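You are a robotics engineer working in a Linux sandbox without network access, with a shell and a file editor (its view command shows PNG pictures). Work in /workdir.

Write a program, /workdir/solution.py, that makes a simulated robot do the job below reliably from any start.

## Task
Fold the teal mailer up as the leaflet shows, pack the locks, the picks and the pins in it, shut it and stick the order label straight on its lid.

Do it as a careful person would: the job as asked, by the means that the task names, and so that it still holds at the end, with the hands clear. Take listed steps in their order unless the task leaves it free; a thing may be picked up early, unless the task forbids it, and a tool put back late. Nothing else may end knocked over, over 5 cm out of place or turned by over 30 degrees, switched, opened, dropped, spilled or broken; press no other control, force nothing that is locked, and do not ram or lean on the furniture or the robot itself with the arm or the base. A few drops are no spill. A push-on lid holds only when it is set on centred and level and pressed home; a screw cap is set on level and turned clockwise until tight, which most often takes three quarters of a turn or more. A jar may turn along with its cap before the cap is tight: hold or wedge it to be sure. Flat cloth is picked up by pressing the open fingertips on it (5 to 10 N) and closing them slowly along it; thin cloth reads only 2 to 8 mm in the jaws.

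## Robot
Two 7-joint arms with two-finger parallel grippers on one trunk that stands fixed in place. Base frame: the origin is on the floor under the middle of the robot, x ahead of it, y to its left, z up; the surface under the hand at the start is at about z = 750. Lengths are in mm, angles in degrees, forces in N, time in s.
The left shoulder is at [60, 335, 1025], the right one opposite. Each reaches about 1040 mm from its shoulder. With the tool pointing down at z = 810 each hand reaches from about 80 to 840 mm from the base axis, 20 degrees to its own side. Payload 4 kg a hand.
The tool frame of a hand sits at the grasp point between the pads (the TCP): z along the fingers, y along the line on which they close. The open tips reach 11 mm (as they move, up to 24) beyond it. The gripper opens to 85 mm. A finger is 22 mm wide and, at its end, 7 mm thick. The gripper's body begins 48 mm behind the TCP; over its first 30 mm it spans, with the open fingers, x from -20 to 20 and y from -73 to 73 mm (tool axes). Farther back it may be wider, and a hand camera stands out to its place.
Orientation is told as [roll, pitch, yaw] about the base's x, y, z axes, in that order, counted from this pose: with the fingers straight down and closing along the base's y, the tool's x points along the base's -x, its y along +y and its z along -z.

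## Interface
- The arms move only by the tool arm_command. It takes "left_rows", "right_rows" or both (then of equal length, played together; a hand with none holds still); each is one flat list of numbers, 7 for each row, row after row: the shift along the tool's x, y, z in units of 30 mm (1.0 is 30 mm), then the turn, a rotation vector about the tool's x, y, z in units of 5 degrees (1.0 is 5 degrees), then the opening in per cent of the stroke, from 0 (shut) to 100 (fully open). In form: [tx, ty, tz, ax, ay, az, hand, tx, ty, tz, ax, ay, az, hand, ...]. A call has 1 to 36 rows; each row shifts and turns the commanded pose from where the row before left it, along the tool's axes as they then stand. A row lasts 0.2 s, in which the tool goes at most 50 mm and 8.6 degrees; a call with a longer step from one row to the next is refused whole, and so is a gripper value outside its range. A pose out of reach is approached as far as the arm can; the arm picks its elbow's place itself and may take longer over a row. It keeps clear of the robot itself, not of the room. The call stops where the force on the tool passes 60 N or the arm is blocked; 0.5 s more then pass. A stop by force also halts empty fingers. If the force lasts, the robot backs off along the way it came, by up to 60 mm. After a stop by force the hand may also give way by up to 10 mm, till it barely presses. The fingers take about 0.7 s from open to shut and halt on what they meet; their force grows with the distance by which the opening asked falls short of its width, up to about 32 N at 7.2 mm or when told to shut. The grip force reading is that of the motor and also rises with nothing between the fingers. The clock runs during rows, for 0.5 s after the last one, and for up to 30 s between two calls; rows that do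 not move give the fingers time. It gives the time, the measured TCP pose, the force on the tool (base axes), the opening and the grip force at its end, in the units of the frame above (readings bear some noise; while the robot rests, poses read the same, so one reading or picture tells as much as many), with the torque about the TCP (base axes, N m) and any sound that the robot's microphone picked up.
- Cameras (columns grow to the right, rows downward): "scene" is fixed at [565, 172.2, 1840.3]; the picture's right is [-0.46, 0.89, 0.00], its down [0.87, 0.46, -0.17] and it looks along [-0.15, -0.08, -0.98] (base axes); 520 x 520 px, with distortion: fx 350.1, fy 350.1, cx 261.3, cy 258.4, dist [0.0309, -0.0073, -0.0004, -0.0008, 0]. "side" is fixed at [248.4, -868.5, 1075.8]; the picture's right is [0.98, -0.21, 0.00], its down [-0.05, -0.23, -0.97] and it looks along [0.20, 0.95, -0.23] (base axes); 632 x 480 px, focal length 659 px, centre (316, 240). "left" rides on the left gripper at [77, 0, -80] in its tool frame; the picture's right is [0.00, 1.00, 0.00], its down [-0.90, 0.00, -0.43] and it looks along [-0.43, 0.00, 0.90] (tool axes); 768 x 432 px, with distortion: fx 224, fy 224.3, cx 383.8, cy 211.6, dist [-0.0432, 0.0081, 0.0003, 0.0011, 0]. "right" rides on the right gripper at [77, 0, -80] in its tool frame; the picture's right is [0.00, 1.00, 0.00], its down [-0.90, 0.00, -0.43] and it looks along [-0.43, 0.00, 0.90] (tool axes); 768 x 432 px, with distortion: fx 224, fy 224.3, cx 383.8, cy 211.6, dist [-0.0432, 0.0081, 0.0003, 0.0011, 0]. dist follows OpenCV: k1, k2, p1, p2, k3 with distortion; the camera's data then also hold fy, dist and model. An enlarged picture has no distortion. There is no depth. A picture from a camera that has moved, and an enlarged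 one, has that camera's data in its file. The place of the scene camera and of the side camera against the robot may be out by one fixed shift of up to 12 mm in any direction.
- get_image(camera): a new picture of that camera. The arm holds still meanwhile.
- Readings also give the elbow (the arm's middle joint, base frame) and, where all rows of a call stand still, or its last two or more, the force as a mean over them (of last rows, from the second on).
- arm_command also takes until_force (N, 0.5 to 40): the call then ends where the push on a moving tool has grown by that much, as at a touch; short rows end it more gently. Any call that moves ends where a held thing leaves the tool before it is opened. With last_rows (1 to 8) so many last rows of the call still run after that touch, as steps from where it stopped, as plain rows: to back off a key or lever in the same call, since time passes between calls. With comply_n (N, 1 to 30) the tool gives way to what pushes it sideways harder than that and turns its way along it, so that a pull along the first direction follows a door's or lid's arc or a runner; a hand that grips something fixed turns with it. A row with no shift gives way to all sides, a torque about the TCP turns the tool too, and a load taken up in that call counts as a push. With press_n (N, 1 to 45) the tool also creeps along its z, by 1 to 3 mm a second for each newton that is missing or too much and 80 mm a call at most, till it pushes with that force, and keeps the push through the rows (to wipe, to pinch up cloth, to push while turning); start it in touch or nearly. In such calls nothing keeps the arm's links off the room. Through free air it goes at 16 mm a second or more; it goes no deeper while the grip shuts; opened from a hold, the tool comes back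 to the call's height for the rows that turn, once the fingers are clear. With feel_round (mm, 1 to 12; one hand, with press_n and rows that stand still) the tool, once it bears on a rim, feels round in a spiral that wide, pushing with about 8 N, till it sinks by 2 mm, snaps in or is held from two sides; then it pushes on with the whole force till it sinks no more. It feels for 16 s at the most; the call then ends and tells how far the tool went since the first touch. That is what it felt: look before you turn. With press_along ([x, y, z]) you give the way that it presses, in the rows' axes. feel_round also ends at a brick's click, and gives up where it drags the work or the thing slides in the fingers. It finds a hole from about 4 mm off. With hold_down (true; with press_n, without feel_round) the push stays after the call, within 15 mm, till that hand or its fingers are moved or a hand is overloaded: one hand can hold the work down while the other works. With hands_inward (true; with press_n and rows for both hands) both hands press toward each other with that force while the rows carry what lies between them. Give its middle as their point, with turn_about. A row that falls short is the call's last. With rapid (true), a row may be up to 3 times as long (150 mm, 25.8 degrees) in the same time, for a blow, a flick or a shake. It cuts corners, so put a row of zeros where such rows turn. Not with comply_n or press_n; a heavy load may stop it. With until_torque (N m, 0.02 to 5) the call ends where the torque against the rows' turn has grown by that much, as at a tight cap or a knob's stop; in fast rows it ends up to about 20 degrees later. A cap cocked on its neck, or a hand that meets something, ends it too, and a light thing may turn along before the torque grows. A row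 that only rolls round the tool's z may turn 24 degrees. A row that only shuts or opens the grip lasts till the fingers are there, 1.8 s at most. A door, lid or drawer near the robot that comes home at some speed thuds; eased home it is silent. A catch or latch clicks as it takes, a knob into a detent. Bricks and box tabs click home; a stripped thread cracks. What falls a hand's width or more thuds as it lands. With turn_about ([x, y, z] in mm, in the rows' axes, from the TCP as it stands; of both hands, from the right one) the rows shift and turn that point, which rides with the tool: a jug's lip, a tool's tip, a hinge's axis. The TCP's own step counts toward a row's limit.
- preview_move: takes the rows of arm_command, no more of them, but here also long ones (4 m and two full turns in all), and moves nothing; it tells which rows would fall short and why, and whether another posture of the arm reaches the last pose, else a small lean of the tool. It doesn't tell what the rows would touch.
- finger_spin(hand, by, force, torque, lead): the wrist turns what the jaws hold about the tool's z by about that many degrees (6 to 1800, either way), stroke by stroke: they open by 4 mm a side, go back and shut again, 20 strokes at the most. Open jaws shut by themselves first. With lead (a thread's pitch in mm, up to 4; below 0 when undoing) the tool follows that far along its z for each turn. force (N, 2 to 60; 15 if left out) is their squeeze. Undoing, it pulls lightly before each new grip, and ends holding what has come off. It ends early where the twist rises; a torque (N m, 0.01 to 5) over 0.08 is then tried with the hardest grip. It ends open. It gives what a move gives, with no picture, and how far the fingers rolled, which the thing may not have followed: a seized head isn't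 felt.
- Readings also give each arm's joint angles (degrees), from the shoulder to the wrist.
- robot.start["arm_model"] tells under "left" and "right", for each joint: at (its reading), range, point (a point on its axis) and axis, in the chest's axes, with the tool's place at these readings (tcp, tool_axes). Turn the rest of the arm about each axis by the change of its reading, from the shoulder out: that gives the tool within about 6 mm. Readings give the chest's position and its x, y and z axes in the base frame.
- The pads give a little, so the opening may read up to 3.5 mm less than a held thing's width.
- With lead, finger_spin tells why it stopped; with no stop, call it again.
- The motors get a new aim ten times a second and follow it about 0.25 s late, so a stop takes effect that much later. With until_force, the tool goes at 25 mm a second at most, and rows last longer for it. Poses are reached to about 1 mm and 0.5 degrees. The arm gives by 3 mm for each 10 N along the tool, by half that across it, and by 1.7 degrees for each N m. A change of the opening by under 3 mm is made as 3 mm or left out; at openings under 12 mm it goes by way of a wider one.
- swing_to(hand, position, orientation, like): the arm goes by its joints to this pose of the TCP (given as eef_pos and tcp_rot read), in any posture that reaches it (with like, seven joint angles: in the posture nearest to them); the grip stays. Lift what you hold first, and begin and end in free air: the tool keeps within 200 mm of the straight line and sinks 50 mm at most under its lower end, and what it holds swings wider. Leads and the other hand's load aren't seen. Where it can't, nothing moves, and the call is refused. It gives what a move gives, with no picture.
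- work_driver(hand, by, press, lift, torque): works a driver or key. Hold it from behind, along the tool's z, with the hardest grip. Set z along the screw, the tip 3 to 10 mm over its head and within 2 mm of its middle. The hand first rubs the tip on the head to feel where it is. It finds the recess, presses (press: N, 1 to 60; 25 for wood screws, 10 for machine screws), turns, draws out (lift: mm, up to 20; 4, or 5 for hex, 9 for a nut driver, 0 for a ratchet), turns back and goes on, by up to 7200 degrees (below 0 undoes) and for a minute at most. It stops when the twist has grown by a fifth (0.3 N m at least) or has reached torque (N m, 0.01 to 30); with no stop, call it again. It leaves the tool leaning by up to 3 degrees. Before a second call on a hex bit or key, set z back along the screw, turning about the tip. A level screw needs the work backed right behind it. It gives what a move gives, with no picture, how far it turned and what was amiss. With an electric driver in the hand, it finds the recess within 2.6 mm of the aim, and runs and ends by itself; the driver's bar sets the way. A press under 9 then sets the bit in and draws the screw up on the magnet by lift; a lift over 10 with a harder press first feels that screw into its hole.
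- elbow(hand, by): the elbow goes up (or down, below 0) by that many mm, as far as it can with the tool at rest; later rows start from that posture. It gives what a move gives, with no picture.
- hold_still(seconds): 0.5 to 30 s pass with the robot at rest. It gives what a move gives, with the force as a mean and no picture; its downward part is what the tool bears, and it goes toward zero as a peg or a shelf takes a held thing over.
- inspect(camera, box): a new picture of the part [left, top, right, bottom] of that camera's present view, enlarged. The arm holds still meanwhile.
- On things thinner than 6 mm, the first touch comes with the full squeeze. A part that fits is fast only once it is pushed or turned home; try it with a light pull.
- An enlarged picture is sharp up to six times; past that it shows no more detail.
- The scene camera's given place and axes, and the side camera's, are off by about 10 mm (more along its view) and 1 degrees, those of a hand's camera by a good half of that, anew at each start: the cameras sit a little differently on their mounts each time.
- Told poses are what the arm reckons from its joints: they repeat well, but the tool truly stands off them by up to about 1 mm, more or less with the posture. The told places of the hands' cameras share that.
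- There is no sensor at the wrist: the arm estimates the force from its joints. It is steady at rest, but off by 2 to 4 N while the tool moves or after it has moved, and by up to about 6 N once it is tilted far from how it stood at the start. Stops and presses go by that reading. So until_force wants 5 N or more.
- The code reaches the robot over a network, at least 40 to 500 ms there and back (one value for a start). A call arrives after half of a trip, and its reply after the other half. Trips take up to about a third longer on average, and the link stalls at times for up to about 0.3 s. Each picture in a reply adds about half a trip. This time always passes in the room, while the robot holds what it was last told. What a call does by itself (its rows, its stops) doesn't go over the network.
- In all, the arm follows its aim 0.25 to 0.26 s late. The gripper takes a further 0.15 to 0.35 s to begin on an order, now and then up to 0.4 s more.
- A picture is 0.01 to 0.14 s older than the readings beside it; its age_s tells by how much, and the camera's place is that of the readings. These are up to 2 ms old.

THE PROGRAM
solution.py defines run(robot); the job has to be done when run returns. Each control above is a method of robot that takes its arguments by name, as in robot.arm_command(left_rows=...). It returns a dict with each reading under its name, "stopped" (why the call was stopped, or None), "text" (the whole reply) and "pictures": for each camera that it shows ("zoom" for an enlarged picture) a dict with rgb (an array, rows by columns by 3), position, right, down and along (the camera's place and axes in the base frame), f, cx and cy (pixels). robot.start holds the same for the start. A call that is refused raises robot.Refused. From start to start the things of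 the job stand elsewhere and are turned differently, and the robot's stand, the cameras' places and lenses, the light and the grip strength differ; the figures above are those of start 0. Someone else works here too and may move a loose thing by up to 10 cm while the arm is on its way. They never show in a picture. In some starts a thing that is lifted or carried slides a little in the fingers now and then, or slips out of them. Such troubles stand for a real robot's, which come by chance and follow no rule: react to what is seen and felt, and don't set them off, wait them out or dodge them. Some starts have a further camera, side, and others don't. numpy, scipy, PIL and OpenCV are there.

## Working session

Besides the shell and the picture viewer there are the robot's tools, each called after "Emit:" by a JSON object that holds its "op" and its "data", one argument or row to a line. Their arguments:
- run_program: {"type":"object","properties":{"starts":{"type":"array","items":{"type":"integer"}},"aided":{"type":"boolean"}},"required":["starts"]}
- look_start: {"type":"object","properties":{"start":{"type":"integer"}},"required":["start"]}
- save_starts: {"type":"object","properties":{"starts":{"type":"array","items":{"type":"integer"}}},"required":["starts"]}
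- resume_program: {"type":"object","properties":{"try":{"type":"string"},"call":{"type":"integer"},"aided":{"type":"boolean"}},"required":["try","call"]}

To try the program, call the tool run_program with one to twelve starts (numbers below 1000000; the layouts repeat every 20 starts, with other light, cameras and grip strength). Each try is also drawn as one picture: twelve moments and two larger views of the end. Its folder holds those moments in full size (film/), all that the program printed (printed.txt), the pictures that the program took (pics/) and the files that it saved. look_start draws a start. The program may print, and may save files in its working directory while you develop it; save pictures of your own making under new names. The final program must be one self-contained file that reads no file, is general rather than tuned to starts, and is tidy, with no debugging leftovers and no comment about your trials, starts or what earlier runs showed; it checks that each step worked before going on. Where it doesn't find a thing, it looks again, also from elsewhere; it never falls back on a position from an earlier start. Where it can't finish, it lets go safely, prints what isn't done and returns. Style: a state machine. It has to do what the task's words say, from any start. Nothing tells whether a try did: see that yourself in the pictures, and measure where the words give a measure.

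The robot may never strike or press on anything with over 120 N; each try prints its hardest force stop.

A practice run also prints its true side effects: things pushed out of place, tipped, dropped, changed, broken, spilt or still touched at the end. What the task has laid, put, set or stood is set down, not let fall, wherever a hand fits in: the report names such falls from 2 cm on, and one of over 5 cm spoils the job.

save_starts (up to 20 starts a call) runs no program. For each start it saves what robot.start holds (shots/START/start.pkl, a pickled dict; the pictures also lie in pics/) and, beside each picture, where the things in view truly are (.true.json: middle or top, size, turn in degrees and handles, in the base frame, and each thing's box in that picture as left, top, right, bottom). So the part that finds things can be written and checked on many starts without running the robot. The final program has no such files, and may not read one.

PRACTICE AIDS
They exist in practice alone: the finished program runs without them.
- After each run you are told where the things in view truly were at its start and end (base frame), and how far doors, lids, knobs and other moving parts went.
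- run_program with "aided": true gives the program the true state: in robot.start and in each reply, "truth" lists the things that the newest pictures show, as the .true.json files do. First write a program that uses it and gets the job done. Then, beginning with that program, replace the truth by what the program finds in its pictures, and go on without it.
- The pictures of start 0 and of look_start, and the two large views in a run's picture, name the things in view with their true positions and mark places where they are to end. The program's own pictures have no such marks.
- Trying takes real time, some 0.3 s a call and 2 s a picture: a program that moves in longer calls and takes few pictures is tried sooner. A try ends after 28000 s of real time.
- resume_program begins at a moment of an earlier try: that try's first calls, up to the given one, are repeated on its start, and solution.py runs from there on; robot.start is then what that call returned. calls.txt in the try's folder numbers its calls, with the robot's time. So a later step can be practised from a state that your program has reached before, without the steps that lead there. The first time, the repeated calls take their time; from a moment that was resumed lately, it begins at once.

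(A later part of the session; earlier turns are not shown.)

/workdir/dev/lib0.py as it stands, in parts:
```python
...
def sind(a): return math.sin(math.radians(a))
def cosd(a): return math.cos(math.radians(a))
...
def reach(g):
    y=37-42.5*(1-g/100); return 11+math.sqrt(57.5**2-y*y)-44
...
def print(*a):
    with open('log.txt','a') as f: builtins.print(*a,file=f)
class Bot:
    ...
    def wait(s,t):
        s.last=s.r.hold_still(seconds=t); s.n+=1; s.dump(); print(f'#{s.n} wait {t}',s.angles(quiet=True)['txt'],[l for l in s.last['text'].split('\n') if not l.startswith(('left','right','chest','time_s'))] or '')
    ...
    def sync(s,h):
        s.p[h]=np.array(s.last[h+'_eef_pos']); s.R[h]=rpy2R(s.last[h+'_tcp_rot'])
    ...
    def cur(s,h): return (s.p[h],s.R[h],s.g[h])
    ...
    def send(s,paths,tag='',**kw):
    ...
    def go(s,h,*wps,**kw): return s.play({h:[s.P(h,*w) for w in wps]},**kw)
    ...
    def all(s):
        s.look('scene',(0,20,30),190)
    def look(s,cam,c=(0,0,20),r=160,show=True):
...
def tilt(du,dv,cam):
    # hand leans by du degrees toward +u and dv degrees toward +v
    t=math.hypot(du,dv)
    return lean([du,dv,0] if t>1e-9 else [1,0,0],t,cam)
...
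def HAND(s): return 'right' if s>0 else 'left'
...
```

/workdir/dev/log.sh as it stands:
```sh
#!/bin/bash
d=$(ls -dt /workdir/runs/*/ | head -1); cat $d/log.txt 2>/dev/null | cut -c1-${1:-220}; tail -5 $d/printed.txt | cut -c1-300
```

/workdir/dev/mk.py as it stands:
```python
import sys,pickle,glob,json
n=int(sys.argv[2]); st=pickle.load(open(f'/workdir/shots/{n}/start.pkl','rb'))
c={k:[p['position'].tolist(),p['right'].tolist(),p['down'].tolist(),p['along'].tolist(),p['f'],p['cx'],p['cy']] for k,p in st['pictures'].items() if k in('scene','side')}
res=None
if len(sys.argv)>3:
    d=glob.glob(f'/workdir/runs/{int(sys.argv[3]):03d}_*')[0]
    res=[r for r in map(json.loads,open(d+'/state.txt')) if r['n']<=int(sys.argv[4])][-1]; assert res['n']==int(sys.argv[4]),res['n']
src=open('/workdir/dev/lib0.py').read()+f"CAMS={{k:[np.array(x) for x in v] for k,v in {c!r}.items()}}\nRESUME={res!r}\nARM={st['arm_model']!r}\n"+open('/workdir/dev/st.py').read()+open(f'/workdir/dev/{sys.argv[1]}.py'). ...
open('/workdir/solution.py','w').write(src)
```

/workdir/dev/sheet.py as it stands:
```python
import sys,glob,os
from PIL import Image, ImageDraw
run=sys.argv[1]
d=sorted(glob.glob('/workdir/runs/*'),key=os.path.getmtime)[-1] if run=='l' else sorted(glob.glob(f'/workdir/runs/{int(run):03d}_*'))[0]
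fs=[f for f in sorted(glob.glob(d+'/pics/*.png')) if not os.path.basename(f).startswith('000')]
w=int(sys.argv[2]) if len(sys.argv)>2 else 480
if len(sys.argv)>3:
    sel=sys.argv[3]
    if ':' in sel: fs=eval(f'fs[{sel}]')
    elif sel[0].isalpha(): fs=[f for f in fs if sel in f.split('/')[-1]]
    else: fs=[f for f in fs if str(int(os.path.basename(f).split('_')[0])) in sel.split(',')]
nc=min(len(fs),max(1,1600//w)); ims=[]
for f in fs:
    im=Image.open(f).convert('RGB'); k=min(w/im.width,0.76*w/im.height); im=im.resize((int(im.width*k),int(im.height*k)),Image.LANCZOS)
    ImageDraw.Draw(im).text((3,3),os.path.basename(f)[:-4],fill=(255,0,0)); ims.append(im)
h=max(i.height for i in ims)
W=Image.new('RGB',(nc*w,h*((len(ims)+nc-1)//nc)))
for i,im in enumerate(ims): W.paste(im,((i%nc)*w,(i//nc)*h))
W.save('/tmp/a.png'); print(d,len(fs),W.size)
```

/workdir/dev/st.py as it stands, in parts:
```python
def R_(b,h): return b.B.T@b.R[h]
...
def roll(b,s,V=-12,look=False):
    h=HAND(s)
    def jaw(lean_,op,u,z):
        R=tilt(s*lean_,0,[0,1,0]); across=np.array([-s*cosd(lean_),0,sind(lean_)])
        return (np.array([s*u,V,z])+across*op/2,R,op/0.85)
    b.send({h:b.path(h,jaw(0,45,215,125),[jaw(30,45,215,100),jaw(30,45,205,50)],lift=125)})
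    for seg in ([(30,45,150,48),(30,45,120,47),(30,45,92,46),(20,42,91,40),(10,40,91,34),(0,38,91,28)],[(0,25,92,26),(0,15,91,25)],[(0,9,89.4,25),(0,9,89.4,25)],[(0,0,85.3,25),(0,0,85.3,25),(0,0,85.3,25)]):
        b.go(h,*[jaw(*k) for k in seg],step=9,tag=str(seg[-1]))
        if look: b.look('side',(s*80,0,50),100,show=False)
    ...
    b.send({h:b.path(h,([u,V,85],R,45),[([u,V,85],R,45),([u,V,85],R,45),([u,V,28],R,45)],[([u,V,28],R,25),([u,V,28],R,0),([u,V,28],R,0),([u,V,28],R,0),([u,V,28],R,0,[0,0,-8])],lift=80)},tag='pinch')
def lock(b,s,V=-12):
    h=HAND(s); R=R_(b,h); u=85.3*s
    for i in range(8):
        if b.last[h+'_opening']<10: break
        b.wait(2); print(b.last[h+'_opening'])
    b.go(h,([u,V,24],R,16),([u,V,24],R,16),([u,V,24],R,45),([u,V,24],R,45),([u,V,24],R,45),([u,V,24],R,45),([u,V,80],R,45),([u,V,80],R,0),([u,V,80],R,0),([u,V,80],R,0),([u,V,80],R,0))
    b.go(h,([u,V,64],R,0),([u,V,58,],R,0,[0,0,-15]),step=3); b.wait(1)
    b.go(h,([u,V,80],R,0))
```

View /tmp/a.png

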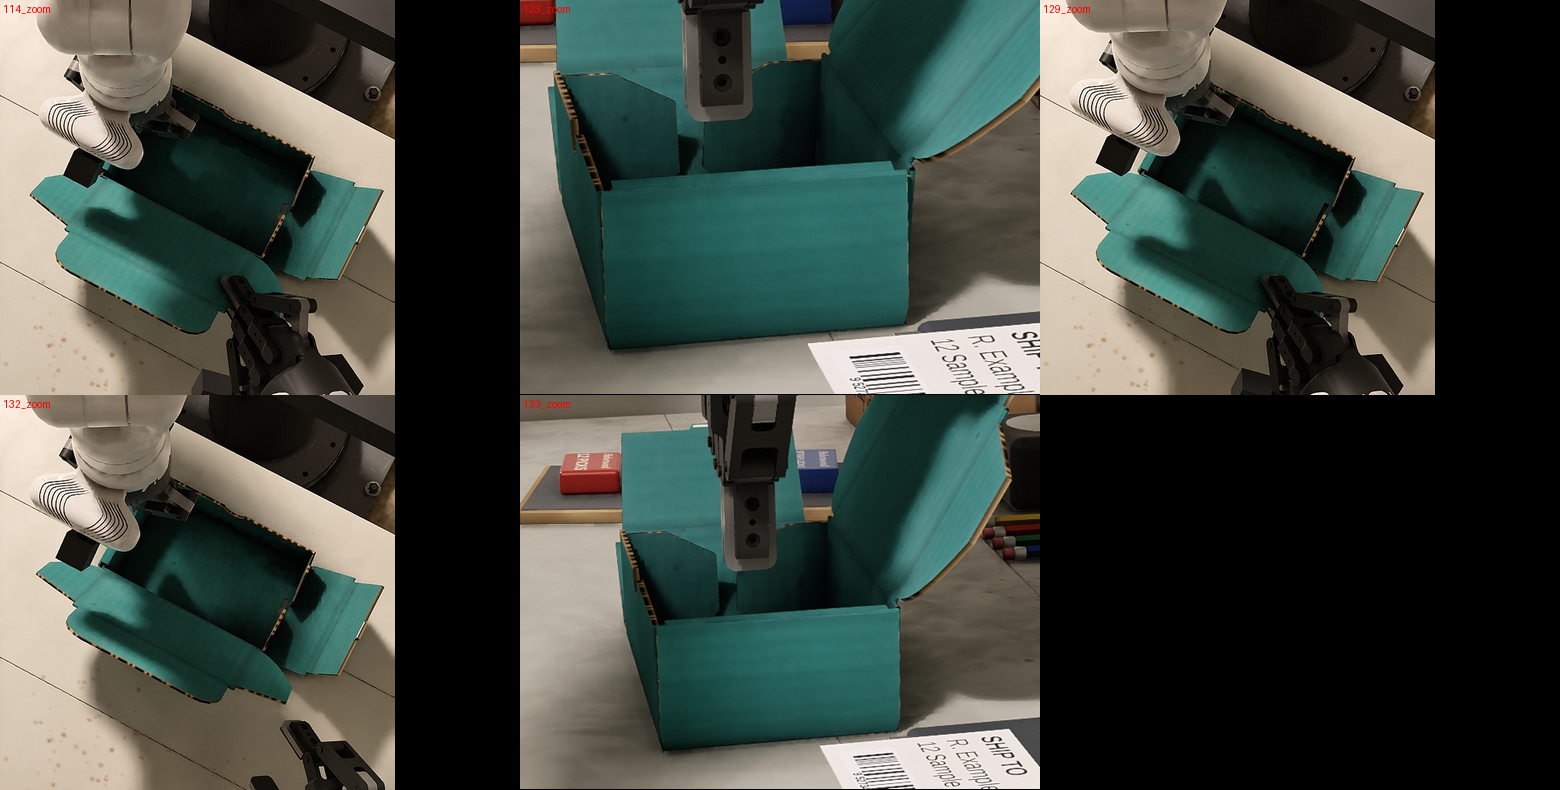

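Emit:
{"op": "resume_program", "data": {
  "try": "031_start0",
  "call": 97,
  "aided": true
}}

```text
start 0: the program ran to its end; ended at 285 s after 13 calls; force stops 0; side effects: order box right side is still touched; order box right inner is still touched; picture: runs/032_start0/film.png
truly, at the start (base frame, mm): teal mailer middle [387.0, 94.0, 751.0], turned -90.0 degrees; locks middle [470.0, 456.0, 767.0], turned -99.0 degrees; teal mailer inside top [391.0, 94.0, 753.0], turned -90.0 degrees; picks middle [333.0, 484.0, 767.0], turned -97.0 degrees; pins middle [401.0, 470.0, 767.0], turned -106.0 degrees; order label middle [396.0, -253.0, 825.0], turned -89.0 degrees; goods board middle [401.0, 470.0, 754.0], turned -102.0 degrees; teal mailer right outer wall middle [387.0, -22.0, 751.0], turned to -0.0 degrees (shut 90.0, open 0.0); parcel middle [592.0, 620.0, 785.0], turned -90.0 degrees; teal mailer right front ear middle [310.0, -13.0, 751.0], turned to -0.0 degrees (shut 90.0, open 0.0); teal mailer right wall top middle [387.0, -53.0, 751.0], turned to -0.0 degrees (shut 90.0, open 0.0); teal mailer front wall middle [308.0, 94.0, 751.0], turned to 0.0 degrees (shut 90.0, open 0.0); teal mailer right back ear middle [465.0, -13.0, 751.0], turned to 0.0 degrees (shut 90.0, open 0.0); teal mailer back wall middle [466.0, 94.0, 751.0], turned to -0.0 degrees (shut 90.0, open 0.0); teal mailer right inner wall middle [387.0, -83.0, 751.0], turned to -0.0 degrees (shut 90.0, open 0.0); label cassette middle [620.0, 420.0, 774.0], turned -90.0 degrees
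truly, at the end (base frame, mm): teal mailer middle [381.0, 94.0, 752.0], turned -90.0 degrees; locks middle [470.0, 456.0, 767.0], turned -99.0 degrees; teal mailer inside top [385.0, 94.0, 753.0], turned -90.0 degrees; picks middle [333.0, 484.0, 767.0], turned -97.0 degrees; pins middle [401.0, 470.0, 767.0], turned -106.0 degrees; order label middle [396.0, -253.0, 825.0], turned -89.0 degrees; teal mailer right wall top middle [381.0, 9.0, 807.0], turned to 89.4 degrees (shut 90.0, open 0.0); teal mailer right inner wall middle [381.0, 12.0, 780.0], turned to 91.1 degrees (shut 90.0, open 0.0); teal mailer right outer wall middle [381.0, 6.0, 779.0], turned to 89.5 degrees (shut 90.0, open 0.0); teal mailer right back ear middle [411.0, 9.0, 778.0], turned to 89.4 degrees (shut 90.0, open 0.0); teal mailer left inner wall middle [381.0, 206.0, 811.0], turned to 64.0 degrees (shut 90.0, open 0.0); teal mailer left front ear middle [352.0, 181.0, 778.0], turned to 84.6 degrees (shut 90.0, open 0.0); teal mailer left wall top middle [381.0, 226.0, 790.0], turned to 35.1 degrees (shut 90.0, open 0.0); teal mailer left back ear middle [411.0, 180.0, 778.0], turned to 88.1 degrees (shut 90.0, open 0.0); teal mailer left outer wall middle [381.0, 204.0, 769.0], turned to 39.7 degrees (shut 90.0, open 0.0); teal mailer left lid wing middle [460.0, 191.0, 850.0], turned to 0.3 degrees (shut 90.0, open 0.0)
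truly, parts that move: teal mailer right outer wall turns from 90 (shut) to 0 (open) degrees: -0 at the start, -0 to 90 on the way, 89.5 at the end; teal mailer right front ear turns from 90 (shut) to 0 (open) degrees: -0 at the start, -0 to -0 on the way, -0 at the end; teal mailer right wall top turns from 90 (shut) to 0 (open) degrees: -0 at the start, -0 to 89.4 on the way, 89.4 at the end; teal mailer front wall turns from 90 (shut) to 0 (open) degrees: 0 at the start, 0 to 88.6 on the way, 88.6 at the end; teal mailer right back ear turns from 90 (shut) to 0 (open) degrees: 0 at the start, 0 to 89.5 on the way, 89.4 at the end; teal mailer back wall turns from 90 (shut) to 0 (open) degrees: -0 at the start, -0 to 87.9 on the way, 87.9 at the end; teal mailer right inner wall turns from 90 (shut) to 0 (open) degrees: -0 at the start, -0 to 109.5 on the way, 91.1 at the end; teal mailer left lid wing turns from 90 (shut) to 0 (open) degrees: 0.3 at the start, 0.2 to 0.3 on the way, 0.3 at the end
```

```bash
cd /workdir; dev/log.sh; python3 dev/sheet.py l 520
```

```text
#98 pinch r[84 -12 29] d6 F(-0 -1 11) op9.5 | Rback_ear=89 Rinner=91 Rlid_wing=-1 Router=90 Rwall_top=89 back=88 box(-1,0,2) -0deg front=89 lid=-29
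#99  l[-186 -12 60] | Linner=18 Louter=40 Lwall_top=10 box(-1,1,2) -0deg
#100 (0, 38, 91, 28) l[-72 -12 28] | Lback_ear=90 Lfront_ear=89 Linner=65 Louter=90 Lwall_top=71 box(0,0,2) -0deg
#101 (0, 15, 91, 25) l[-84 -12 25] | Lback_ear=89 Linner=105 Louter=89 Lwall_top=67 box(-1,0,2) -0deg
#102 (0, 9, 89.4, 25) l[-86 -12 24] | Lback_ear=90 Lfront_ear=90 Linner=113 Louter=90 Lwall_top=66 box(0,0,2) -0deg
#103 (0, 0, 85.3, 25) l[-86 -12 25] op9.2 | Linner=114
#105  l[-85 -12 79] | Lback_ear=88 Lfront_ear=85 Linner=65 Louter=44 Lwall_top=35 box(-1,0,2) -0deg
#106  l[-86 -14 50] F(2 -1 3) | Lfront_ear=86 Linner=90 Louter=26 Lwall_top=45
#107 wait 1 Lwall_top=46 
#108  l[-86 -11 80] F(3 -1 -0) | Lfront_ear=85 Linner=64 Louter=40 Lwall_top=35
/workdir/runs/032_start0 3 (1560, 395)
```

```bash
cd /workdir; cat > dev/e7.py <<'EOF'
def run(robot):
    b=Bot(robot); h='left'; R=R_(b,h); b.look('side',(-85,0,40),80)
    for F in (10,20,30,40):
        b.go(h,([-85.3,-12,25],R,0,[0,0,-F]),step=2,tag=str(F)); b.wait(2)
    b.go(h,([-85.3,-12,23],R,0),step=2); b.wait(1)
    b.look('side',(-85,0,40),80)
EOF
python3 dev/mk.py e7 0 32 103
```

```text
(no output)
```

Emit:
{"op": "resume_program", "data": {
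  "try": "032_start0",
  "call": 103,
  "aided": true
}}

```text
start 0: the program ran to its end; ended at 296 s after 12 calls; force stops 0; side effects: order box right side is still touched; order box right inner is still touched; order box left side is still touched; order box left inner is still touched; picture: runs/033_start0/film.png
truly, at the start (base frame, mm): teal mailer middle [387.0, 94.0, 751.0], turned -90.0 degrees; locks middle [470.0, 456.0, 767.0], turned -99.0 degrees; teal mailer inside top [391.0, 94.0, 753.0], turned -90.0 degrees; picks middle [333.0, 484.0, 767.0], turned -97.0 degrees; pins middle [401.0, 470.0, 767.0], turned -106.0 degrees; order label middle [396.0, -253.0, 825.0], turned -89.0 degrees; goods board middle [401.0, 470.0, 754.0], turned -102.0 degrees; teal mailer right outer wall middle [387.0, -22.0, 751.0], turned to -0.0 degrees (shut 90.0, open 0.0); parcel middle [592.0, 620.0, 785.0], turned -90.0 degrees; teal mailer right front ear middle [310.0, -13.0, 751.0], turned to -0.0 degrees (shut 90.0, open 0.0); teal mailer right wall top middle [387.0, -53.0, 751.0], turned to -0.0 degrees (shut 90.0, open 0.0); teal mailer front wall middle [308.0, 94.0, 751.0], turned to 0.0 degrees (shut 90.0, open 0.0); teal mailer right back ear middle [465.0, -13.0, 751.0], turned to 0.0 degrees (shut 90.0, open 0.0); teal mailer back wall middle [466.0, 94.0, 751.0], turned to -0.0 degrees (shut 90.0, open 0.0); teal mailer right inner wall middle [387.0, -83.0, 751.0], turned to -0.0 degrees (shut 90.0, open 0.0); label cassette middle [620.0, 420.0, 774.0], turned -90.0 degrees
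truly, at the end (base frame, mm): teal mailer middle [381.0, 93.0, 752.0], turned -90.0 degrees; locks middle [470.0, 456.0, 767.0], turned -99.0 degrees; teal mailer inside top [385.0, 93.0, 753.0], turned -90.0 degrees; picks middle [333.0, 484.0, 767.0], turned -97.0 degrees; pins middle [401.0, 470.0, 767.0], turned -106.0 degrees; order label middle [396.0, -253.0, 825.0], turned -89.0 degrees; teal mailer right wall top middle [381.0, 8.0, 807.0], turned to 89.3 degrees (shut 90.0, open 0.0); teal mailer left wall top middle [381.0, 178.0, 808.0], turned to 72.0 degrees (shut 90.0, open 0.0); teal mailer left inner wall middle [381.0, 175.0, 782.0], turned to 108.2 degrees (shut 90.0, open 0.0); teal mailer left outer wall middle [381.0, 181.0, 779.0], turned to 90.1 degrees (shut 90.0, open 0.0); teal mailer right inner wall middle [381.0, 11.0, 780.0], turned to 91.2 degrees (shut 90.0, open 0.0); teal mailer right outer wall middle [381.0, 4.0, 779.0], turned to 89.7 degrees (shut 90.0, open 0.0); teal mailer left front ear middle [351.0, 178.0, 778.0], turned to 89.6 degrees (shut 90.0, open 0.0); teal mailer left back ear middle [411.0, 178.0, 778.0], turned to 89.6 degrees (shut 90.0, open 0.0); teal mailer right back ear middle [411.0, 8.0, 778.0], turned to 89.5 degrees (shut 90.0, open 0.0); teal mailer front wall middle [329.0, 93.0, 779.0], turned to 88.7 degrees (shut 90.0, open 0.0)
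truly, parts that move: teal mailer right outer wall turns from 90 (shut) to 0 (open) degrees: -0 at the start, -0 to 89.7 on the way, 89.7 at the end; teal mailer right front ear turns from 90 (shut) to 0 (open) degrees: -0 at the start, -0 to -0 on the way, -0 at the end; teal mailer right wall top turns from 90 (shut) to 0 (open) degrees: -0 at the start, -0 to 89.3 on the way, 89.3 at the end; teal mailer front wall turns from 90 (shut) to 0 (open) degrees: 0 at the start, 0 to 88.7 on the way, 88.7 at the end; teal mailer right back ear turns from 90 (shut) to 0 (open) degrees: 0 at the start, 0 to 89.5 on the way, 89.5 at the end; teal mailer back wall turns from 90 (shut) to 0 (open) degrees: -0 at the start, -0 to 87.9 on the way, 87.9 at the end; teal mailer right inner wall turns from 90 (shut) to 0 (open) degrees: -0 at the start, -0 to 91.3 on the way, 91.2 at the end; teal mailer right lid wing turns from 90 (shut) to 0 (open) degrees: -1 at the start, -1 to -1 on the way, -1 at the end
```

```bash
cd /workdir; dev/log.sh; python3 dev/sheet.py l 700
```

```text
#104    Lback_ear=90 Lfront_ear=90 Linner=114 Louter=90 Lwall_top=66 Rback_ear=89 Rinner=91 Router=90 Rwall_top=89 box(0,0,2) -0deg front=89
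#105 10 l[-86 -12 24] d4 F(1 2 9) op9.2 | 
#106 wait 2  
#107 20 l[-86 -12 24] d9 F(-0 1 20) op9.2 | box(0,0,1) -0deg
#108 wait 2  
#109 30 l[-86 -12 24] d13 F(-1 2 32) op9.2 | 
#110 wait 2 Linner=113 Lwall_top=67 
#111 40 l[-86 -12 23] d17 F(0 2 39) op9.2 | Linner=112 Lwall_top=68
#112 wait 2 Linner=109 Lwall_top=71 
#113  l[-86 -12 23] F(-0 1 5) op9.2 | Linner=108 Lwall_top=72 box(0,0,2) -0deg
#114 wait 1 Rback_ear=90 
/workdir/runs/033_start0 2 (1400, 531)
```

```bash
cd /workdir; cat >> dev/st.py <<'EOF'
def jaw(s,lean_,op,u,z,V=-12,g=None,push=None):
    R=tilt(s*lean_,0,[0,1,0]); across=np.array([-s*cosd(lean_),0,sind(lean_)])
    tip=np.array([s*u,V,z])+across*op/2
    if g is None: return (tip,R,op/0.85,push)
    return (tip+R[:,2]*(reach(g)-reach(op/0.85)),R,g,push)
EOF
cat > dev/e7.py <<'EOF'
def run(robot):
    b=Bot(robot); s=-1; h='left'
    b.go(h,jaw(s,0,13,89.5,25),jaw(s,0,16,89.5,25),jaw(s,0,20,89.5,25),jaw(s,0,26,89.5,25),jaw(s,0,26,89.5,25),tag='open'); b.wait(1)
    b.go(h,jaw(s,10,28,89.8,30),jaw(s,20,28,89.8,35),jaw(s,35,28,89.8,40),step=5,tag='lean'); b.look('side',(-85,0,40),80)
    b.go(h,jaw(s,35,22,89.8,40),jaw(s,35,22,89.8,40),jaw(s,35,18,89.8,40,g=0),jaw(s,35,18,89.8,40,g=0),step=5,tag='shut'); b.wait(1)
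    b.go(h,jaw(s,35,18,89.8,40,g=0,push=[0,0,-15]),step=2,tag='push'); b.wait(1); b.look('side',(-85,0,40),80)
EOF
python3 dev/mk.py e7 0 32 103
```

```text
(no output)
```

Emit:
{"op": "resume_program", "data": {
  "try": "032_start0",
  "call": 103,
  "aided": true
}}

```text
start 0: the program ran to its end; ended at 287 s after 9 calls; force stops 0; side effects: order box right side is still touched; order box right inner is still touched; order box left side is still touched; order box left inner is still touched; picture: runs/034_start0/film.png
truly, at the start (base frame, mm): teal mailer middle [387.0, 94.0, 751.0], turned -90.0 degrees; locks middle [470.0, 456.0, 767.0], turned -99.0 degrees; teal mailer inside top [391.0, 94.0, 753.0], turned -90.0 degrees; picks middle [333.0, 484.0, 767.0], turned -97.0 degrees; pins middle [401.0, 470.0, 767.0], turned -106.0 degrees; order label middle [396.0, -253.0, 825.0], turned -89.0 degrees; goods board middle [401.0, 470.0, 754.0], turned -102.0 degrees; teal mailer right outer wall middle [387.0, -22.0, 751.0], turned to -0.0 degrees (shut 90.0, open 0.0); parcel middle [592.0, 620.0, 785.0], turned -90.0 degrees; teal mailer right front ear middle [310.0, -13.0, 751.0], turned to -0.0 degrees (shut 90.0, open 0.0); teal mailer right wall top middle [387.0, -53.0, 751.0], turned to -0.0 degrees (shut 90.0, open 0.0); teal mailer front wall middle [308.0, 94.0, 751.0], turned to 0.0 degrees (shut 90.0, open 0.0); teal mailer right back ear middle [465.0, -13.0, 751.0], turned to 0.0 degrees (shut 90.0, open 0.0); teal mailer back wall middle [466.0, 94.0, 751.0], turned to -0.0 degrees (shut 90.0, open 0.0); teal mailer right inner wall middle [387.0, -83.0, 751.0], turned to -0.0 degrees (shut 90.0,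 open 0.0); label cassette middle [620.0, 420.0, 774.0], turned -90.0 degrees
truly, at the end (base frame, mm): teal mailer middle [381.0, 94.0, 751.0], turned -90.0 degrees; locks middle [470.0, 456.0, 767.0], turned -99.0 degrees; teal mailer inside top [385.0, 94.0, 753.0], turned -90.0 degrees; picks middle [333.0, 484.0, 767.0], turned -97.0 degrees; pins middle [401.0, 470.0, 767.0], turned -106.0 degrees; order label middle [396.0, -253.0, 825.0], turned -89.0 degrees; teal mailer right wall top middle [381.0, 9.0, 807.0], turned to 90.0 degrees (shut 90.0, open 0.0); teal mailer left wall top middle [381.0, 182.0, 809.0], turned to 45.4 degrees (shut 90.0, open 0.0); teal mailer right inner wall middle [381.0, 12.0, 780.0], turned to 90.6 degrees (shut 90.0, open 0.0); teal mailer right outer wall middle [381.0, 5.0, 779.0], turned to 89.5 degrees (shut 90.0, open 0.0); teal mailer right front ear middle [351.0, 9.0, 778.0], turned to 89.4 degrees (shut 90.0, open 0.0); teal mailer left outer wall middle [381.0, 183.0, 779.0], turned to 87.4 degrees (shut 90.0, open 0.0); teal mailer left inner wall middle [381.0, 166.0, 789.0], turned to 105.5 degrees (shut 90.0, open 0.0); teal mailer left front ear middle [351.0, 179.0, 778.0], turned to 89.2 degrees (shut 90.0, open 0.0); teal mailer right back ear middle [411.0, 9.0, 778.0], turned to 89.4 degrees (shut 90.0, open 0.0); teal mailer left back ear middle [411.0, 179.0, 778.0], turned to 89.2 degrees (shut 90.0, open 0.0)
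truly, parts that move: teal mailer right outer wall turns from 90 (shut) to 0 (open) degrees: -0 at the start, -0 to 90.4 on the way, 89.5 at the end; teal mailer right front ear turns from 90 (shut) to 0 (open) degrees: -0 at the start, -0 to 90 on the way, 89.4 at the end; teal mailer right wall top turns from 90 (shut) to 0 (open) degrees: -0 at the start, -0 to 90.2 on the way, 90 at the end; teal mailer front wall turns from 90 (shut) to 0 (open) degrees: 0 at the start, 0 to 0 on the way, 0 at the end; teal mailer right back ear turns from 90 (shut) to 0 (open) degrees: 0 at the start, 0 to 90 on the way, 89.4 at the end; teal mailer back wall turns from 90 (shut) to 0 (open) degrees: -0 at the start, -0 to -0 on the way, -0 at the end; teal mailer right inner wall turns from 90 (shut) to 0 (open) degrees: -0 at the start, -0 to 91.2 on the way, 90.6 at the end; teal mailer left wall top turns from 90 (shut) to 0 (open) degrees: 66.2 at the start, 42.7 to 66.2 on the way, 45.4 at the end
```

```bash
cd /workdir; dev/log.sh; python3 dev/sheet.py l 700
```

```text
#104 open l[-77 -12 25] op27.2 | Lback_ear=90 Lfront_ear=90 Linner=96 Louter=90 Lwall_top=56 Rback_ear=89 Rfront_ear=89 Rinner=91 Router=90 Rwall_top=89 box(0,0,2) -0deg
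#105 wait 1  
#106 lean l[-78 -12 48] | Lfront_ear=89 Linner=83 Louter=88 Lwall_top=43 Rback_ear=90 Rfront_ear=90 Rinner=90 Rwall_top=90 box(0,0,4) -0deg tilt 2
#107    Linner=82
#108 shut l[-83 -12 44] op18.7 | Lback_ear=89 Linner=104 Louter=87 Lwall_top=47 box(-1,0,3) -0deg tilt 1
#109 wait 1 Lwall_top=46 
#110 push l[-84 -12 42] d3 F(-2 2 13) op18.4 | Linner=105 Rback_ear=89 Rfront_ear=89 Rinner=91 box(-1,0,2) -0deg
#111 wait 1 Linner=106 Lwall_top=45 box(-1,0,1) -0deg 
/workdir/runs/034_start0 2 (1400, 531)
```

```bash
cd /workdir; cat > dev/e7.py <<'EOF'
def run(robot):
    b=Bot(robot); s=-1; h='left'
    b.go(h,jaw(s,0,16,92,25),jaw(s,0,16,92,25),jaw(s,0,16,92,25),jaw(s,0,16,92,25),jaw(s,0,16,92,12),step=4,tag='open'); b.wait(1)
    b.go(h,jaw(s,0,10.5,90.5,12),jaw(s,0,10.5,90.5,12),jaw(s,0,10.5,90.5,12),step=5,tag='10.5'); b.wait(2)
    b.go(h,jaw(s,0,10.5,90.5,7),step=1,tag='down'); b.wait(2)
    b.look('left')
    b.go(h,jaw(s,0,10.5,90.5,7,g=0),jaw(s,0,10.5,90.5,7,g=0),jaw(s,0,10.5,90.5,7,g=0),tag='shut'); b.wait(2)
    print(b.last['text'])
EOF
python3 dev/mk.py e7 0 32 103
```

```text
(no output)
```

Emit:
{"op": "resume_program", "data": {
  "try": "032_start0",
  "call": 103,
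  "aided": true
}}

```text
start 0: the program ran to its end; ended at 292 s after 9 calls; force stops 0; side effects: order box right side is still touched; order box right inner is still touched; order box left side is still touched; order box left inner is still touched; picture: runs/035_start0/film.png
truly, at the start (base frame, mm): teal mailer middle [387.0, 94.0, 751.0], turned -90.0 degrees; locks middle [470.0, 456.0, 767.0], turned -99.0 degrees; teal mailer inside top [391.0, 94.0, 753.0], turned -90.0 degrees; picks middle [333.0, 484.0, 767.0], turned -97.0 degrees; pins middle [401.0, 470.0, 767.0], turned -106.0 degrees; order label middle [396.0, -253.0, 825.0], turned -89.0 degrees; goods board middle [401.0, 470.0, 754.0], turned -102.0 degrees; teal mailer right outer wall middle [387.0, -22.0, 751.0], turned to -0.0 degrees (shut 90.0, open 0.0); parcel middle [592.0, 620.0, 785.0], turned -90.0 degrees; teal mailer right front ear middle [310.0, -13.0, 751.0], turned to -0.0 degrees (shut 90.0, open 0.0); teal mailer right wall top middle [387.0, -53.0, 751.0], turned to -0.0 degrees (shut 90.0, open 0.0); teal mailer front wall middle [308.0, 94.0, 751.0], turned to 0.0 degrees (shut 90.0, open 0.0); teal mailer right back ear middle [465.0, -13.0, 751.0], turned to 0.0 degrees (shut 90.0, open 0.0); teal mailer back wall middle [466.0, 94.0, 751.0], turned to -0.0 degrees (shut 90.0, open 0.0); teal mailer right inner wall middle [387.0, -83.0, 751.0], turned to -0.0 degrees (shut 90.0, open 0.0); label cassette middle [620.0, 420.0, 774.0], turned -90.0 degrees
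truly, at the end (base frame, mm): teal mailer middle [381.0, 93.0, 752.0], turned -90.0 degrees; locks middle [470.0, 456.0, 767.0], turned -99.0 degrees; teal mailer inside top [385.0, 93.0, 753.0], turned -90.0 degrees; picks middle [333.0, 484.0, 767.0], turned -97.0 degrees; pins middle [401.0, 470.0, 767.0], turned -106.0 degrees; order label middle [396.0, -253.0, 825.0], turned -89.0 degrees; teal mailer left inner wall middle [381.0, 175.0, 783.0], turned to 117.1 degrees (shut 90.0, open 0.0); teal mailer left outer wall middle [381.0, 181.0, 779.0], turned to 90.3 degrees (shut 90.0, open 0.0); teal mailer right wall top middle [381.0, 8.0, 807.0], turned to 89.4 degrees (shut 90.0, open 0.0); teal mailer left front ear middle [351.0, 178.0, 778.0], turned to 89.8 degrees (shut 90.0, open 0.0); teal mailer right inner wall middle [381.0, 11.0, 780.0], turned to 91.2 degrees (shut 90.0, open 0.0); teal mailer right outer wall middle [381.0, 5.0, 779.0], turned to 89.6 degrees (shut 90.0, open 0.0); teal mailer left wall top middle [381.0, 178.0, 808.0], turned to 62.7 degrees (shut 90.0, open 0.0); teal mailer right front ear middle [351.0, 8.0, 778.0], turned to 89.4 degrees (shut 90.0, open 0.0); teal mailer left back ear middle [411.0, 178.0, 778.0], turned to 89.8 degrees (shut 90.0, open 0.0); teal mailer right back ear middle [411.0, 8.0, 778.0], turned to 89.4 degrees (shut 90.0, open 0.0)
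truly, parts that move: teal mailer right outer wall turns from 90 (shut) to 0 (open) degrees: -0 at the start, -0 to 89.7 on the way, 89.6 at the end; teal mailer right front ear turns from 90 (shut) to 0 (open) degrees: -0 at the start, -0 to 89.5 on the way, 89.4 at the end; teal mailer right wall top turns from 90 (shut) to 0 (open) degrees: -0 at the start, -0 to 89.4 on the way, 89.4 at the end; teal mailer front wall turns from 90 (shut) to 0 (open) degrees: 0 at the start, 0 to 0 on the way, 0 at the end; teal mailer right back ear turns from 90 (shut) to 0 (open) degrees: 0 at the start, 0 to 89.4 on the way, 89.4 at the end; teal mailer back wall turns from 90 (shut) to 0 (open) degrees: -0 at the start, -0 to -0 on the way, -0 at the end; teal mailer right inner wall turns from 90 (shut) to 0 (open) degrees: -0 at the start, -0 to 91.2 on the way, 91.2 at the end; teal mailer left wall top turns from 90 (shut) to 0 (open) degrees: 66.2 at the start, 62.7 to 66.2 on the way, 62.7 at the end
```

```bash
cd /workdir; dev/log.sh; python3 dev/sheet.py l 1000
```

```text
#104 open l[-84 -12 12] F(3 1 3) | Lback_ear=89 Lfront_ear=89 Linner=110 Louter=90 Lwall_top=63 Rback_ear=89 Rfront_ear=89 Rinner=91 Router=90 Rwall_top=89 box(-1,0,2) -0deg
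#105 wait 1  
#106 10.5 l[-85 -12 12] | Lback_ear=90 Lfront_ear=90 Linner=115
#107 wait 2  
#108 down l[-85 -12 7] F(2 -0 3) | 
#109 wait 2  
#111 shut l[-86 -12 7] op9.2 | Linner=117
#112 wait 2 box(0,0,2) -0deg 
time_s: 291.8
left_eef_pos: [369.1, 178.6, 781.5]
left_tcp_rot: [-0.2, 0.1, -179.9]
left_wrist_force: [0.2, -0.4, 0.7]
left_mean force: [-0.18, 0.04, 0.98]
left_wrist_torque: [0.43, 0.02, 0.06]
left_opening: 9.2
left_finger_force: 31.9
left_joint angles: [29.7, 32.1, 4.9, 125.4, -6.0, 22.8, -20.1]
left_elbow: [257.0, 224.1, 1381.0]
right_eef_pos: [369.0, 8.0, 802.6]
right_tcp_rot: [-0.1, -0.2, -179.9]
right_wrist_force: [1.0, 0.3, 7.6]
right_mean force: [0.2, 0.16, 8.56]
right_wrist_torque: [-0.09, 0.46, -0.14]
right_opening: 9.5
right_finger_force: 31.6
right_joint angles: [62.1, 39.3, 22.4, 103.3, -21.7, 41.7, -27.7]
right_elbow: [191.0, -96.0, 1349.0]
chest position: [-0.1, -0.1, 1025.0]
chest axes: [[1.0, 0.0, 0.0001], [0.0, 1.0, 0.0], [-0.0001, 0.0, 1.0]]
/workdir/runs/035_start0 1 (1000, 562)
```

```bash
cd /workdir; cat > dev/e7.py <<'EOF'
def run(robot):
    b=Bot(robot); s=-1; h='left'
    b.go(h,jaw(s,0,16,92,25),jaw(s,0,16,92,25),jaw(s,0,16,92,25),jaw(s,0,16,92,25),step=4,tag='open')
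    b.go(h,*[jaw(s,0,8,89.3,25)]*5,step=5,tag='8'); print(b.last['left_finger_force'])
    for F in (25,35,45):
        b.send({h:[b.cur(h)]*10},press_n=F,tag=str(F)); b.sync(h); print(b.last['left_finger_force'])
    b.go(h,jaw(s,0,8,89.3,b.tip(h)[2]),tag='rest')
    z=b.tip(h)[2]
    b.go(h,*[jaw(s,0,30,100.3,z)]*5,tag='open'); b.wait(2)
EOF
python3 dev/mk.py e7 0 32 103
```

```text
(no output)
```

Emit:
{"op": "resume_program", "data": {
  "try": "032_start0",
  "call": 103,
  "aided": true
}}

```text
start 0: the program ran to its end; ended at 296 s after 8 calls; force stops 0; side effects: order box is still touched; order box right side is still touched; order box right inner is still touched; picture: runs/036_start0/film.png
truly, at the start (base frame, mm): teal mailer middle [387.0, 94.0, 751.0], turned -90.0 degrees; locks middle [470.0, 456.0, 767.0], turned -99.0 degrees; teal mailer inside top [391.0, 94.0, 753.0], turned -90.0 degrees; picks middle [333.0, 484.0, 767.0], turned -97.0 degrees; pins middle [401.0, 470.0, 767.0], turned -106.0 degrees; order label middle [396.0, -253.0, 825.0], turned -89.0 degrees; goods board middle [401.0, 470.0, 754.0], turned -102.0 degrees; teal mailer right outer wall middle [387.0, -22.0, 751.0], turned to -0.0 degrees (shut 90.0, open 0.0); parcel middle [592.0, 620.0, 785.0], turned -90.0 degrees; teal mailer right front ear middle [310.0, -13.0, 751.0], turned to -0.0 degrees (shut 90.0, open 0.0); teal mailer right wall top middle [387.0, -53.0, 751.0], turned to -0.0 degrees (shut 90.0, open 0.0); teal mailer front wall middle [308.0, 94.0, 751.0], turned to 0.0 degrees (shut 90.0, open 0.0); teal mailer right back ear middle [465.0, -13.0, 751.0], turned to 0.0 degrees (shut 90.0, open 0.0); teal mailer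 back wall middle [466.0, 94.0, 751.0], turned to -0.0 degrees (shut 90.0, open 0.0); teal mailer right inner wall middle [387.0, -83.0, 751.0], turned to -0.0 degrees (shut 90.0, open 0.0); label cassette middle [620.0, 420.0, 774.0], turned -90.0 degrees
truly, at the end (base frame, mm): teal mailer middle [381.0, 93.0, 751.0], turned -90.0 degrees; locks middle [470.0, 456.0, 767.0], turned -99.0 degrees; teal mailer inside top [385.0, 93.0, 753.0], turned -90.0 degrees; picks middle [333.0, 484.0, 767.0], turned -97.0 degrees; pins middle [401.0, 470.0, 767.0], turned -106.0 degrees; order label middle [396.0, -253.0, 825.0], turned -89.0 degrees; teal mailer right wall top middle [381.0, 8.0, 807.0], turned to 89.4 degrees (shut 90.0, open 0.0); teal mailer left outer wall middle [381.0, 182.0, 779.0], turned to 89.8 degrees (shut 90.0, open 0.0); teal mailer left inner wall middle [381.0, 175.0, 782.0], turned to 108.5 degrees (shut 90.0, open 0.0); teal mailer right inner wall middle [381.0, 11.0, 780.0], turned to 91.2 degrees (shut 90.0, open 0.0); teal mailer right outer wall middle [381.0, 5.0, 779.0], turned to 89.6 degrees (shut 90.0, open 0.0); teal mailer right front ear middle [351.0, 8.0, 778.0], turned to 89.4 degrees (shut 90.0, open 0.0); teal mailer left wall top middle [381.0, 178.0, 808.0], turned to 70.4 degrees (shut 90.0, open 0.0); teal mailer left back ear middle [411.0, 178.0, 778.0], turned to 89.5 degrees (shut 90.0, open 0.0); teal mailer right back ear middle [411.0, 8.0, 778.0], turned to 89.4 degrees (shut 90.0, open 0.0); teal mailer front wall middle [329.0, 93.0, 779.0], turned to 88.7 degrees (shut 90.0, open 0.0)
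truly, parts that move: teal mailer right outer wall turns from 90 (shut) to 0 (open) degrees: -0 at the start, -0 to 89.7 on the way, 89.6 at the end; teal mailer right front ear turns from 90 (shut) to 0 (open) degrees: -0 at the start, -0 to 89.5 on the way, 89.4 at the end; teal mailer right wall top turns from 90 (shut) to 0 (open) degrees: -0 at the start, -0 to 89.4 on the way, 89.4 at the end; teal mailer front wall turns from 90 (shut) to 0 (open) degrees: 0 at the start, 0 to 88.7 on the way, 88.7 at the end; teal mailer right back ear turns from 90 (shut) to 0 (open) degrees: 0 at the start, 0 to 89.4 on the way, 89.4 at the end; teal mailer back wall turns from 90 (shut) to 0 (open) degrees: -0 at the start, -0 to -0 on the way, -0 at the end; teal mailer right inner wall turns from 90 (shut) to 0 (open) degrees: -0 at the start, -0 to 91.2 on the way, 91.2 at the end; teal mailer left wall top turns from 90 (shut) to 0 (open) degrees: 66.2 at the start, 62.1 to 76.3 on the way, 70.4 at the end
```

```bash
cd /workdir; dev/log.sh
```

```text
#104 open l[-84 -12 25] | Lback_ear=89 Lfront_ear=89 Linner=106 Louter=89 Lwall_top=62 Rback_ear=89 Rfront_ear=89 Rinner=91 Router=90 Rwall_top=89 box(-1,0,2) -0deg
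#105 8 l[-86 -12 24] op9.2 | Lback_ear=90 Lfront_ear=90 Linner=118 Louter=90 Rfront_ear=90
17.6
#106 25 l[-86 -12 24] F(-3 -4 26) op9.2 | Linner=115 Lwall_top=64 Rfront_ear=89 box(0,0,1) -0deg
17.8
#107 35 l[-86 -10 15] d9 F(-4 -2 30) op9.2 | Linner=107 Lwall_top=73
18.6
#108 45 l[-86 -9 2] d12 F(-4 -4 45) op9.2 | Linner=104 Lwall_top=76
18.4
#109 rest l[-86 -9 2] d3 F(-5 0 43) op9.2 | 
#110 open l[-84 -10 -2] d5 F(-3 0 32) op35.3 | Linner=108 Lwall_top=70
#111 wait 2  
```

```bash
cd /workdir; python3 - <<'EOF'
s=open('dev/st.py').read()
s=s[:s.index('def lock(b')]+s[s.index('def jaw(s,lean_'):]
s+='''
def lock(b,s,V=-12):
    h=HAND(s); R=tilt(0,0,[0,1,0]); u=85.3*s; g=7.5/.85
    b.go(h,jaw(s,0,7.5,91,28),jaw(s,0,7.5,89.1,28),*[([u,V,28],R,g)]*3,tag='shut')
    for i in range(5):
        z=b.tip(h)[2]
        if z<14: break
        b.go(h,([u,V,z],R,g,[0,0,-44]),step=3,tag='drag')
    z=b.tip(h)[2]
    b.go(h,([u,V,z],R,g),([u,V,z],R,20),([u,V,z],R,45),([u,V,z],R,45),([u,V,z],R,45),([u,V,z],R,45),([u,V,80],R,45),([u,V,80],R,0),([u,V,80],R,0),([u,V,80],R,0),([u,V,80],R,0),tag='off')
    b.go(h,([u,V,64],R,0),([u,V,58,],R,0,[0,0,-20]),step=3)
    b.go(h,([u,V,80],R,0))
'''
s=s.replace(",[(0,9,89.4,25),(0,9,89.4,25)],[(0,0,85.3,25),(0,0,85.3,25),(0,0,85.3,25)])",")")
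open('dev/st.py','w').write(s)
EOF
cat > dev/e7.py <<'EOF'
def run(robot):
    b=Bot(robot)
    lock(b,-1)
    b.all(); b.look('side',(0,0,40),120)
EOF
python3 dev/mk.py e7 0 32 101; ls /workdir/dev /tmp/*.png | head -40
```

```text
/tmp/a.png
/tmp/all_scene.png
/tmp/b.png

/workdir/dev:
e1.py
e2.py
e3.py
e4.py
e5.py
e6.py
e7.py
fitk.py
layouts.pkl
lib0.py
log.sh
mk.py
sheet.py
st.py
st_old.py
vis.py
```

Emit:
{"op": "resume_program", "data": {
  "try": "032_start0",
  "call": 101,
  "aided": true
}}

```text
start 0: the program ran to its end; ended at 285 s after 8 calls; force stops 0; side effects: order box right side is still touched; order box right inner is still touched; picture: runs/037_start0/film.png
truly, at the start (base frame, mm): teal mailer middle [387.0, 94.0, 751.0], turned -90.0 degrees; locks middle [470.0, 456.0, 767.0], turned -99.0 degrees; teal mailer inside top [391.0, 94.0, 753.0], turned -90.0 degrees; picks middle [333.0, 484.0, 767.0], turned -97.0 degrees; pins middle [401.0, 470.0, 767.0], turned -106.0 degrees; order label middle [396.0, -253.0, 825.0], turned -89.0 degrees; goods board middle [401.0, 470.0, 754.0], turned -102.0 degrees; teal mailer right outer wall middle [387.0, -22.0, 751.0], turned to -0.0 degrees (shut 90.0, open 0.0); parcel middle [592.0, 620.0, 785.0], turned -90.0 degrees; teal mailer right front ear middle [310.0, -13.0, 751.0], turned to -0.0 degrees (shut 90.0, open 0.0); teal mailer right wall top middle [387.0, -53.0, 751.0], turned to -0.0 degrees (shut 90.0, open 0.0); teal mailer front wall middle [308.0, 94.0, 751.0], turned to 0.0 degrees (shut 90.0, open 0.0); teal mailer right back ear middle [465.0, -13.0, 751.0], turned to 0.0 degrees (shut 90.0, open 0.0); teal mailer back wall middle [466.0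, 94.0, 751.0], turned to -0.0 degrees (shut 90.0, open 0.0); teal mailer right inner wall middle [387.0, -83.0, 751.0], turned to -0.0 degrees (shut 90.0, open 0.0); label cassette middle [620.0, 420.0, 774.0], turned -90.0 degrees
truly, at the end (base frame, mm): teal mailer middle [381.0, 94.0, 752.0], turned -90.0 degrees; locks middle [470.0, 456.0, 767.0], turned -99.0 degrees; teal mailer inside top [385.0, 94.0, 753.0], turned -90.0 degrees; picks middle [333.0, 484.0, 767.0], turned -97.0 degrees; pins middle [401.0, 470.0, 767.0], turned -106.0 degrees; order label middle [396.0, -253.0, 825.0], turned -89.0 degrees; teal mailer right wall top middle [381.0, 9.0, 807.0], turned to 89.4 degrees (shut 90.0, open 0.0); teal mailer right inner wall middle [381.0, 12.0, 780.0], turned to 91.1 degrees (shut 90.0, open 0.0); teal mailer right outer wall middle [381.0, 6.0, 779.0], turned to 89.5 degrees (shut 90.0, open 0.0); teal mailer right back ear middle [411.0, 9.0, 778.0], turned to 89.4 degrees (shut 90.0, open 0.0); teal mailer left wall top middle [381.0, 179.0, 806.0], turned to 91.9 degrees (shut 90.0, open 0.0); teal mailer left inner wall middle [381.0, 176.0, 780.0], turned to 87.3 degrees (shut 90.0, open 0.0); teal mailer left outer wall middle [381.0, 183.0, 779.0], turned to 89.5 degrees (shut 90.0, open 0.0); teal mailer left front ear middle [352.0, 179.0, 778.0], turned to 89.4 degrees (shut 90.0, open 0.0); teal mailer left back ear middle [411.0, 179.0, 778.0], turned to 89.4 degrees (shut 90.0, open 0.0); teal mailer left lid wing middle [459.0, 191.0, 850.0], turned to 0.3 degrees (shut 90.0, open 0.0)
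truly, parts that move: teal mailer right outer wall turns from 90 (shut) to 0 (open) degrees: -0 at the start, -0 to 90.1 on the way, 89.5 at the end; teal mailer right front ear turns from 90 (shut) to 0 (open) degrees: -0 at the start, -0 to -0 on the way, -0 at the end; teal mailer right wall top turns from 90 (shut) to 0 (open) degrees: -0 at the start, -0 to 89.4 on the way, 89.4 at the end; teal mailer front wall turns from 90 (shut) to 0 (open) degrees: 0 at the start, 0 to 88.7 on the way, 88.7 at the end; teal mailer right back ear turns from 90 (shut) to 0 (open) degrees: 0 at the start, 0 to 89.6 on the way, 89.4 at the end; teal mailer back wall turns from 90 (shut) to 0 (open) degrees: -0 at the start, -0 to 87.9 on the way, 87.9 at the end; teal mailer right inner wall turns from 90 (shut) to 0 (open) degrees: -0 at the start, -0 to 91.3 on the way, 91.1 at the end; teal mailer right lid wing turns from 90 (shut) to 0 (open) degrees: -1 at the start, -1 to -1 on the way, -1 at the end
```

```bash
cd /workdir; dev/log.sh; python3 dev/sheet.py l 600; for f in runs/00[1-4]*/pics/*zoom*.png; do echo $f; done | head -30
```

```text
#102 shut l[-86 -12 27] op9.2 | Lback_ear=90 Lfront_ear=90 Linner=113 Louter=90 Lwall_top=67 Rback_ear=90 Rinner=91 Router=90 Rwall_top=89 box(-1,0,3) -0deg tilt 1 front=89
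#103 drag l[-86 -13 18] d12 F(0 3 24) op9.2 | Linner=106 Lwall_top=74 Rback_ear=89 box(-1,0,1) -0deg
#104 drag l[-86 -14 8] d11 F(1 2 23) op9.2 | Linner=103 Lwall_top=77
#105 off l[-86 -12 79] | Lback_ear=89 Lfront_ear=89 Linner=102 box(-1,0,2) -0deg
   TEXT ['heard: click']
#106  l[-85 -12 57] d9 F(0 -0 24) | Lback_ear=90 Lfront_ear=90 Linner=88 Lwall_top=92 box(-1,1,1) -0deg
#107  l[-86 -12 79] | Lback_ear=89 Lfront_ear=89 Linner=87 box(-1,0,2) -0deg
/workdir/runs/037_start0 2 (1200, 456)
runs/002_start0/pics/004_zoom.png
runs/002_start0/pics/006_zoom.png
runs/002_start0/pics/009_zoom.png
runs/002_start0/pics/011_zoom.png
runs/002_start0/pics/012_zoom.png
runs/002_start0/pics/013_zoom.png
runs/002_start0/pics/018_zoom.png
runs/002_start0/pics/019_zoom.png
runs/002_start0/pics/020_zoom.png
runs/003_start0/pics/011_zoom.png
runs/003_start0/pics/018_zoom.png
runs/003_start0/pics/024_zoom.png
runs/004_start0/pics/012_zoom.png
runs/004_start0/pics/022_zoom.png
runs/004_start0/pics/024_zoom.png
```

```bash
cd /workdir; ls runs/001*/pics pics | head -40; python3 dev/sheet.py 2 400
```

```text
pics:
/workdir/runs/002_start0 12 (1600, 909)ls: cannot access 'runs/001*/pics': No such file or directory
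```

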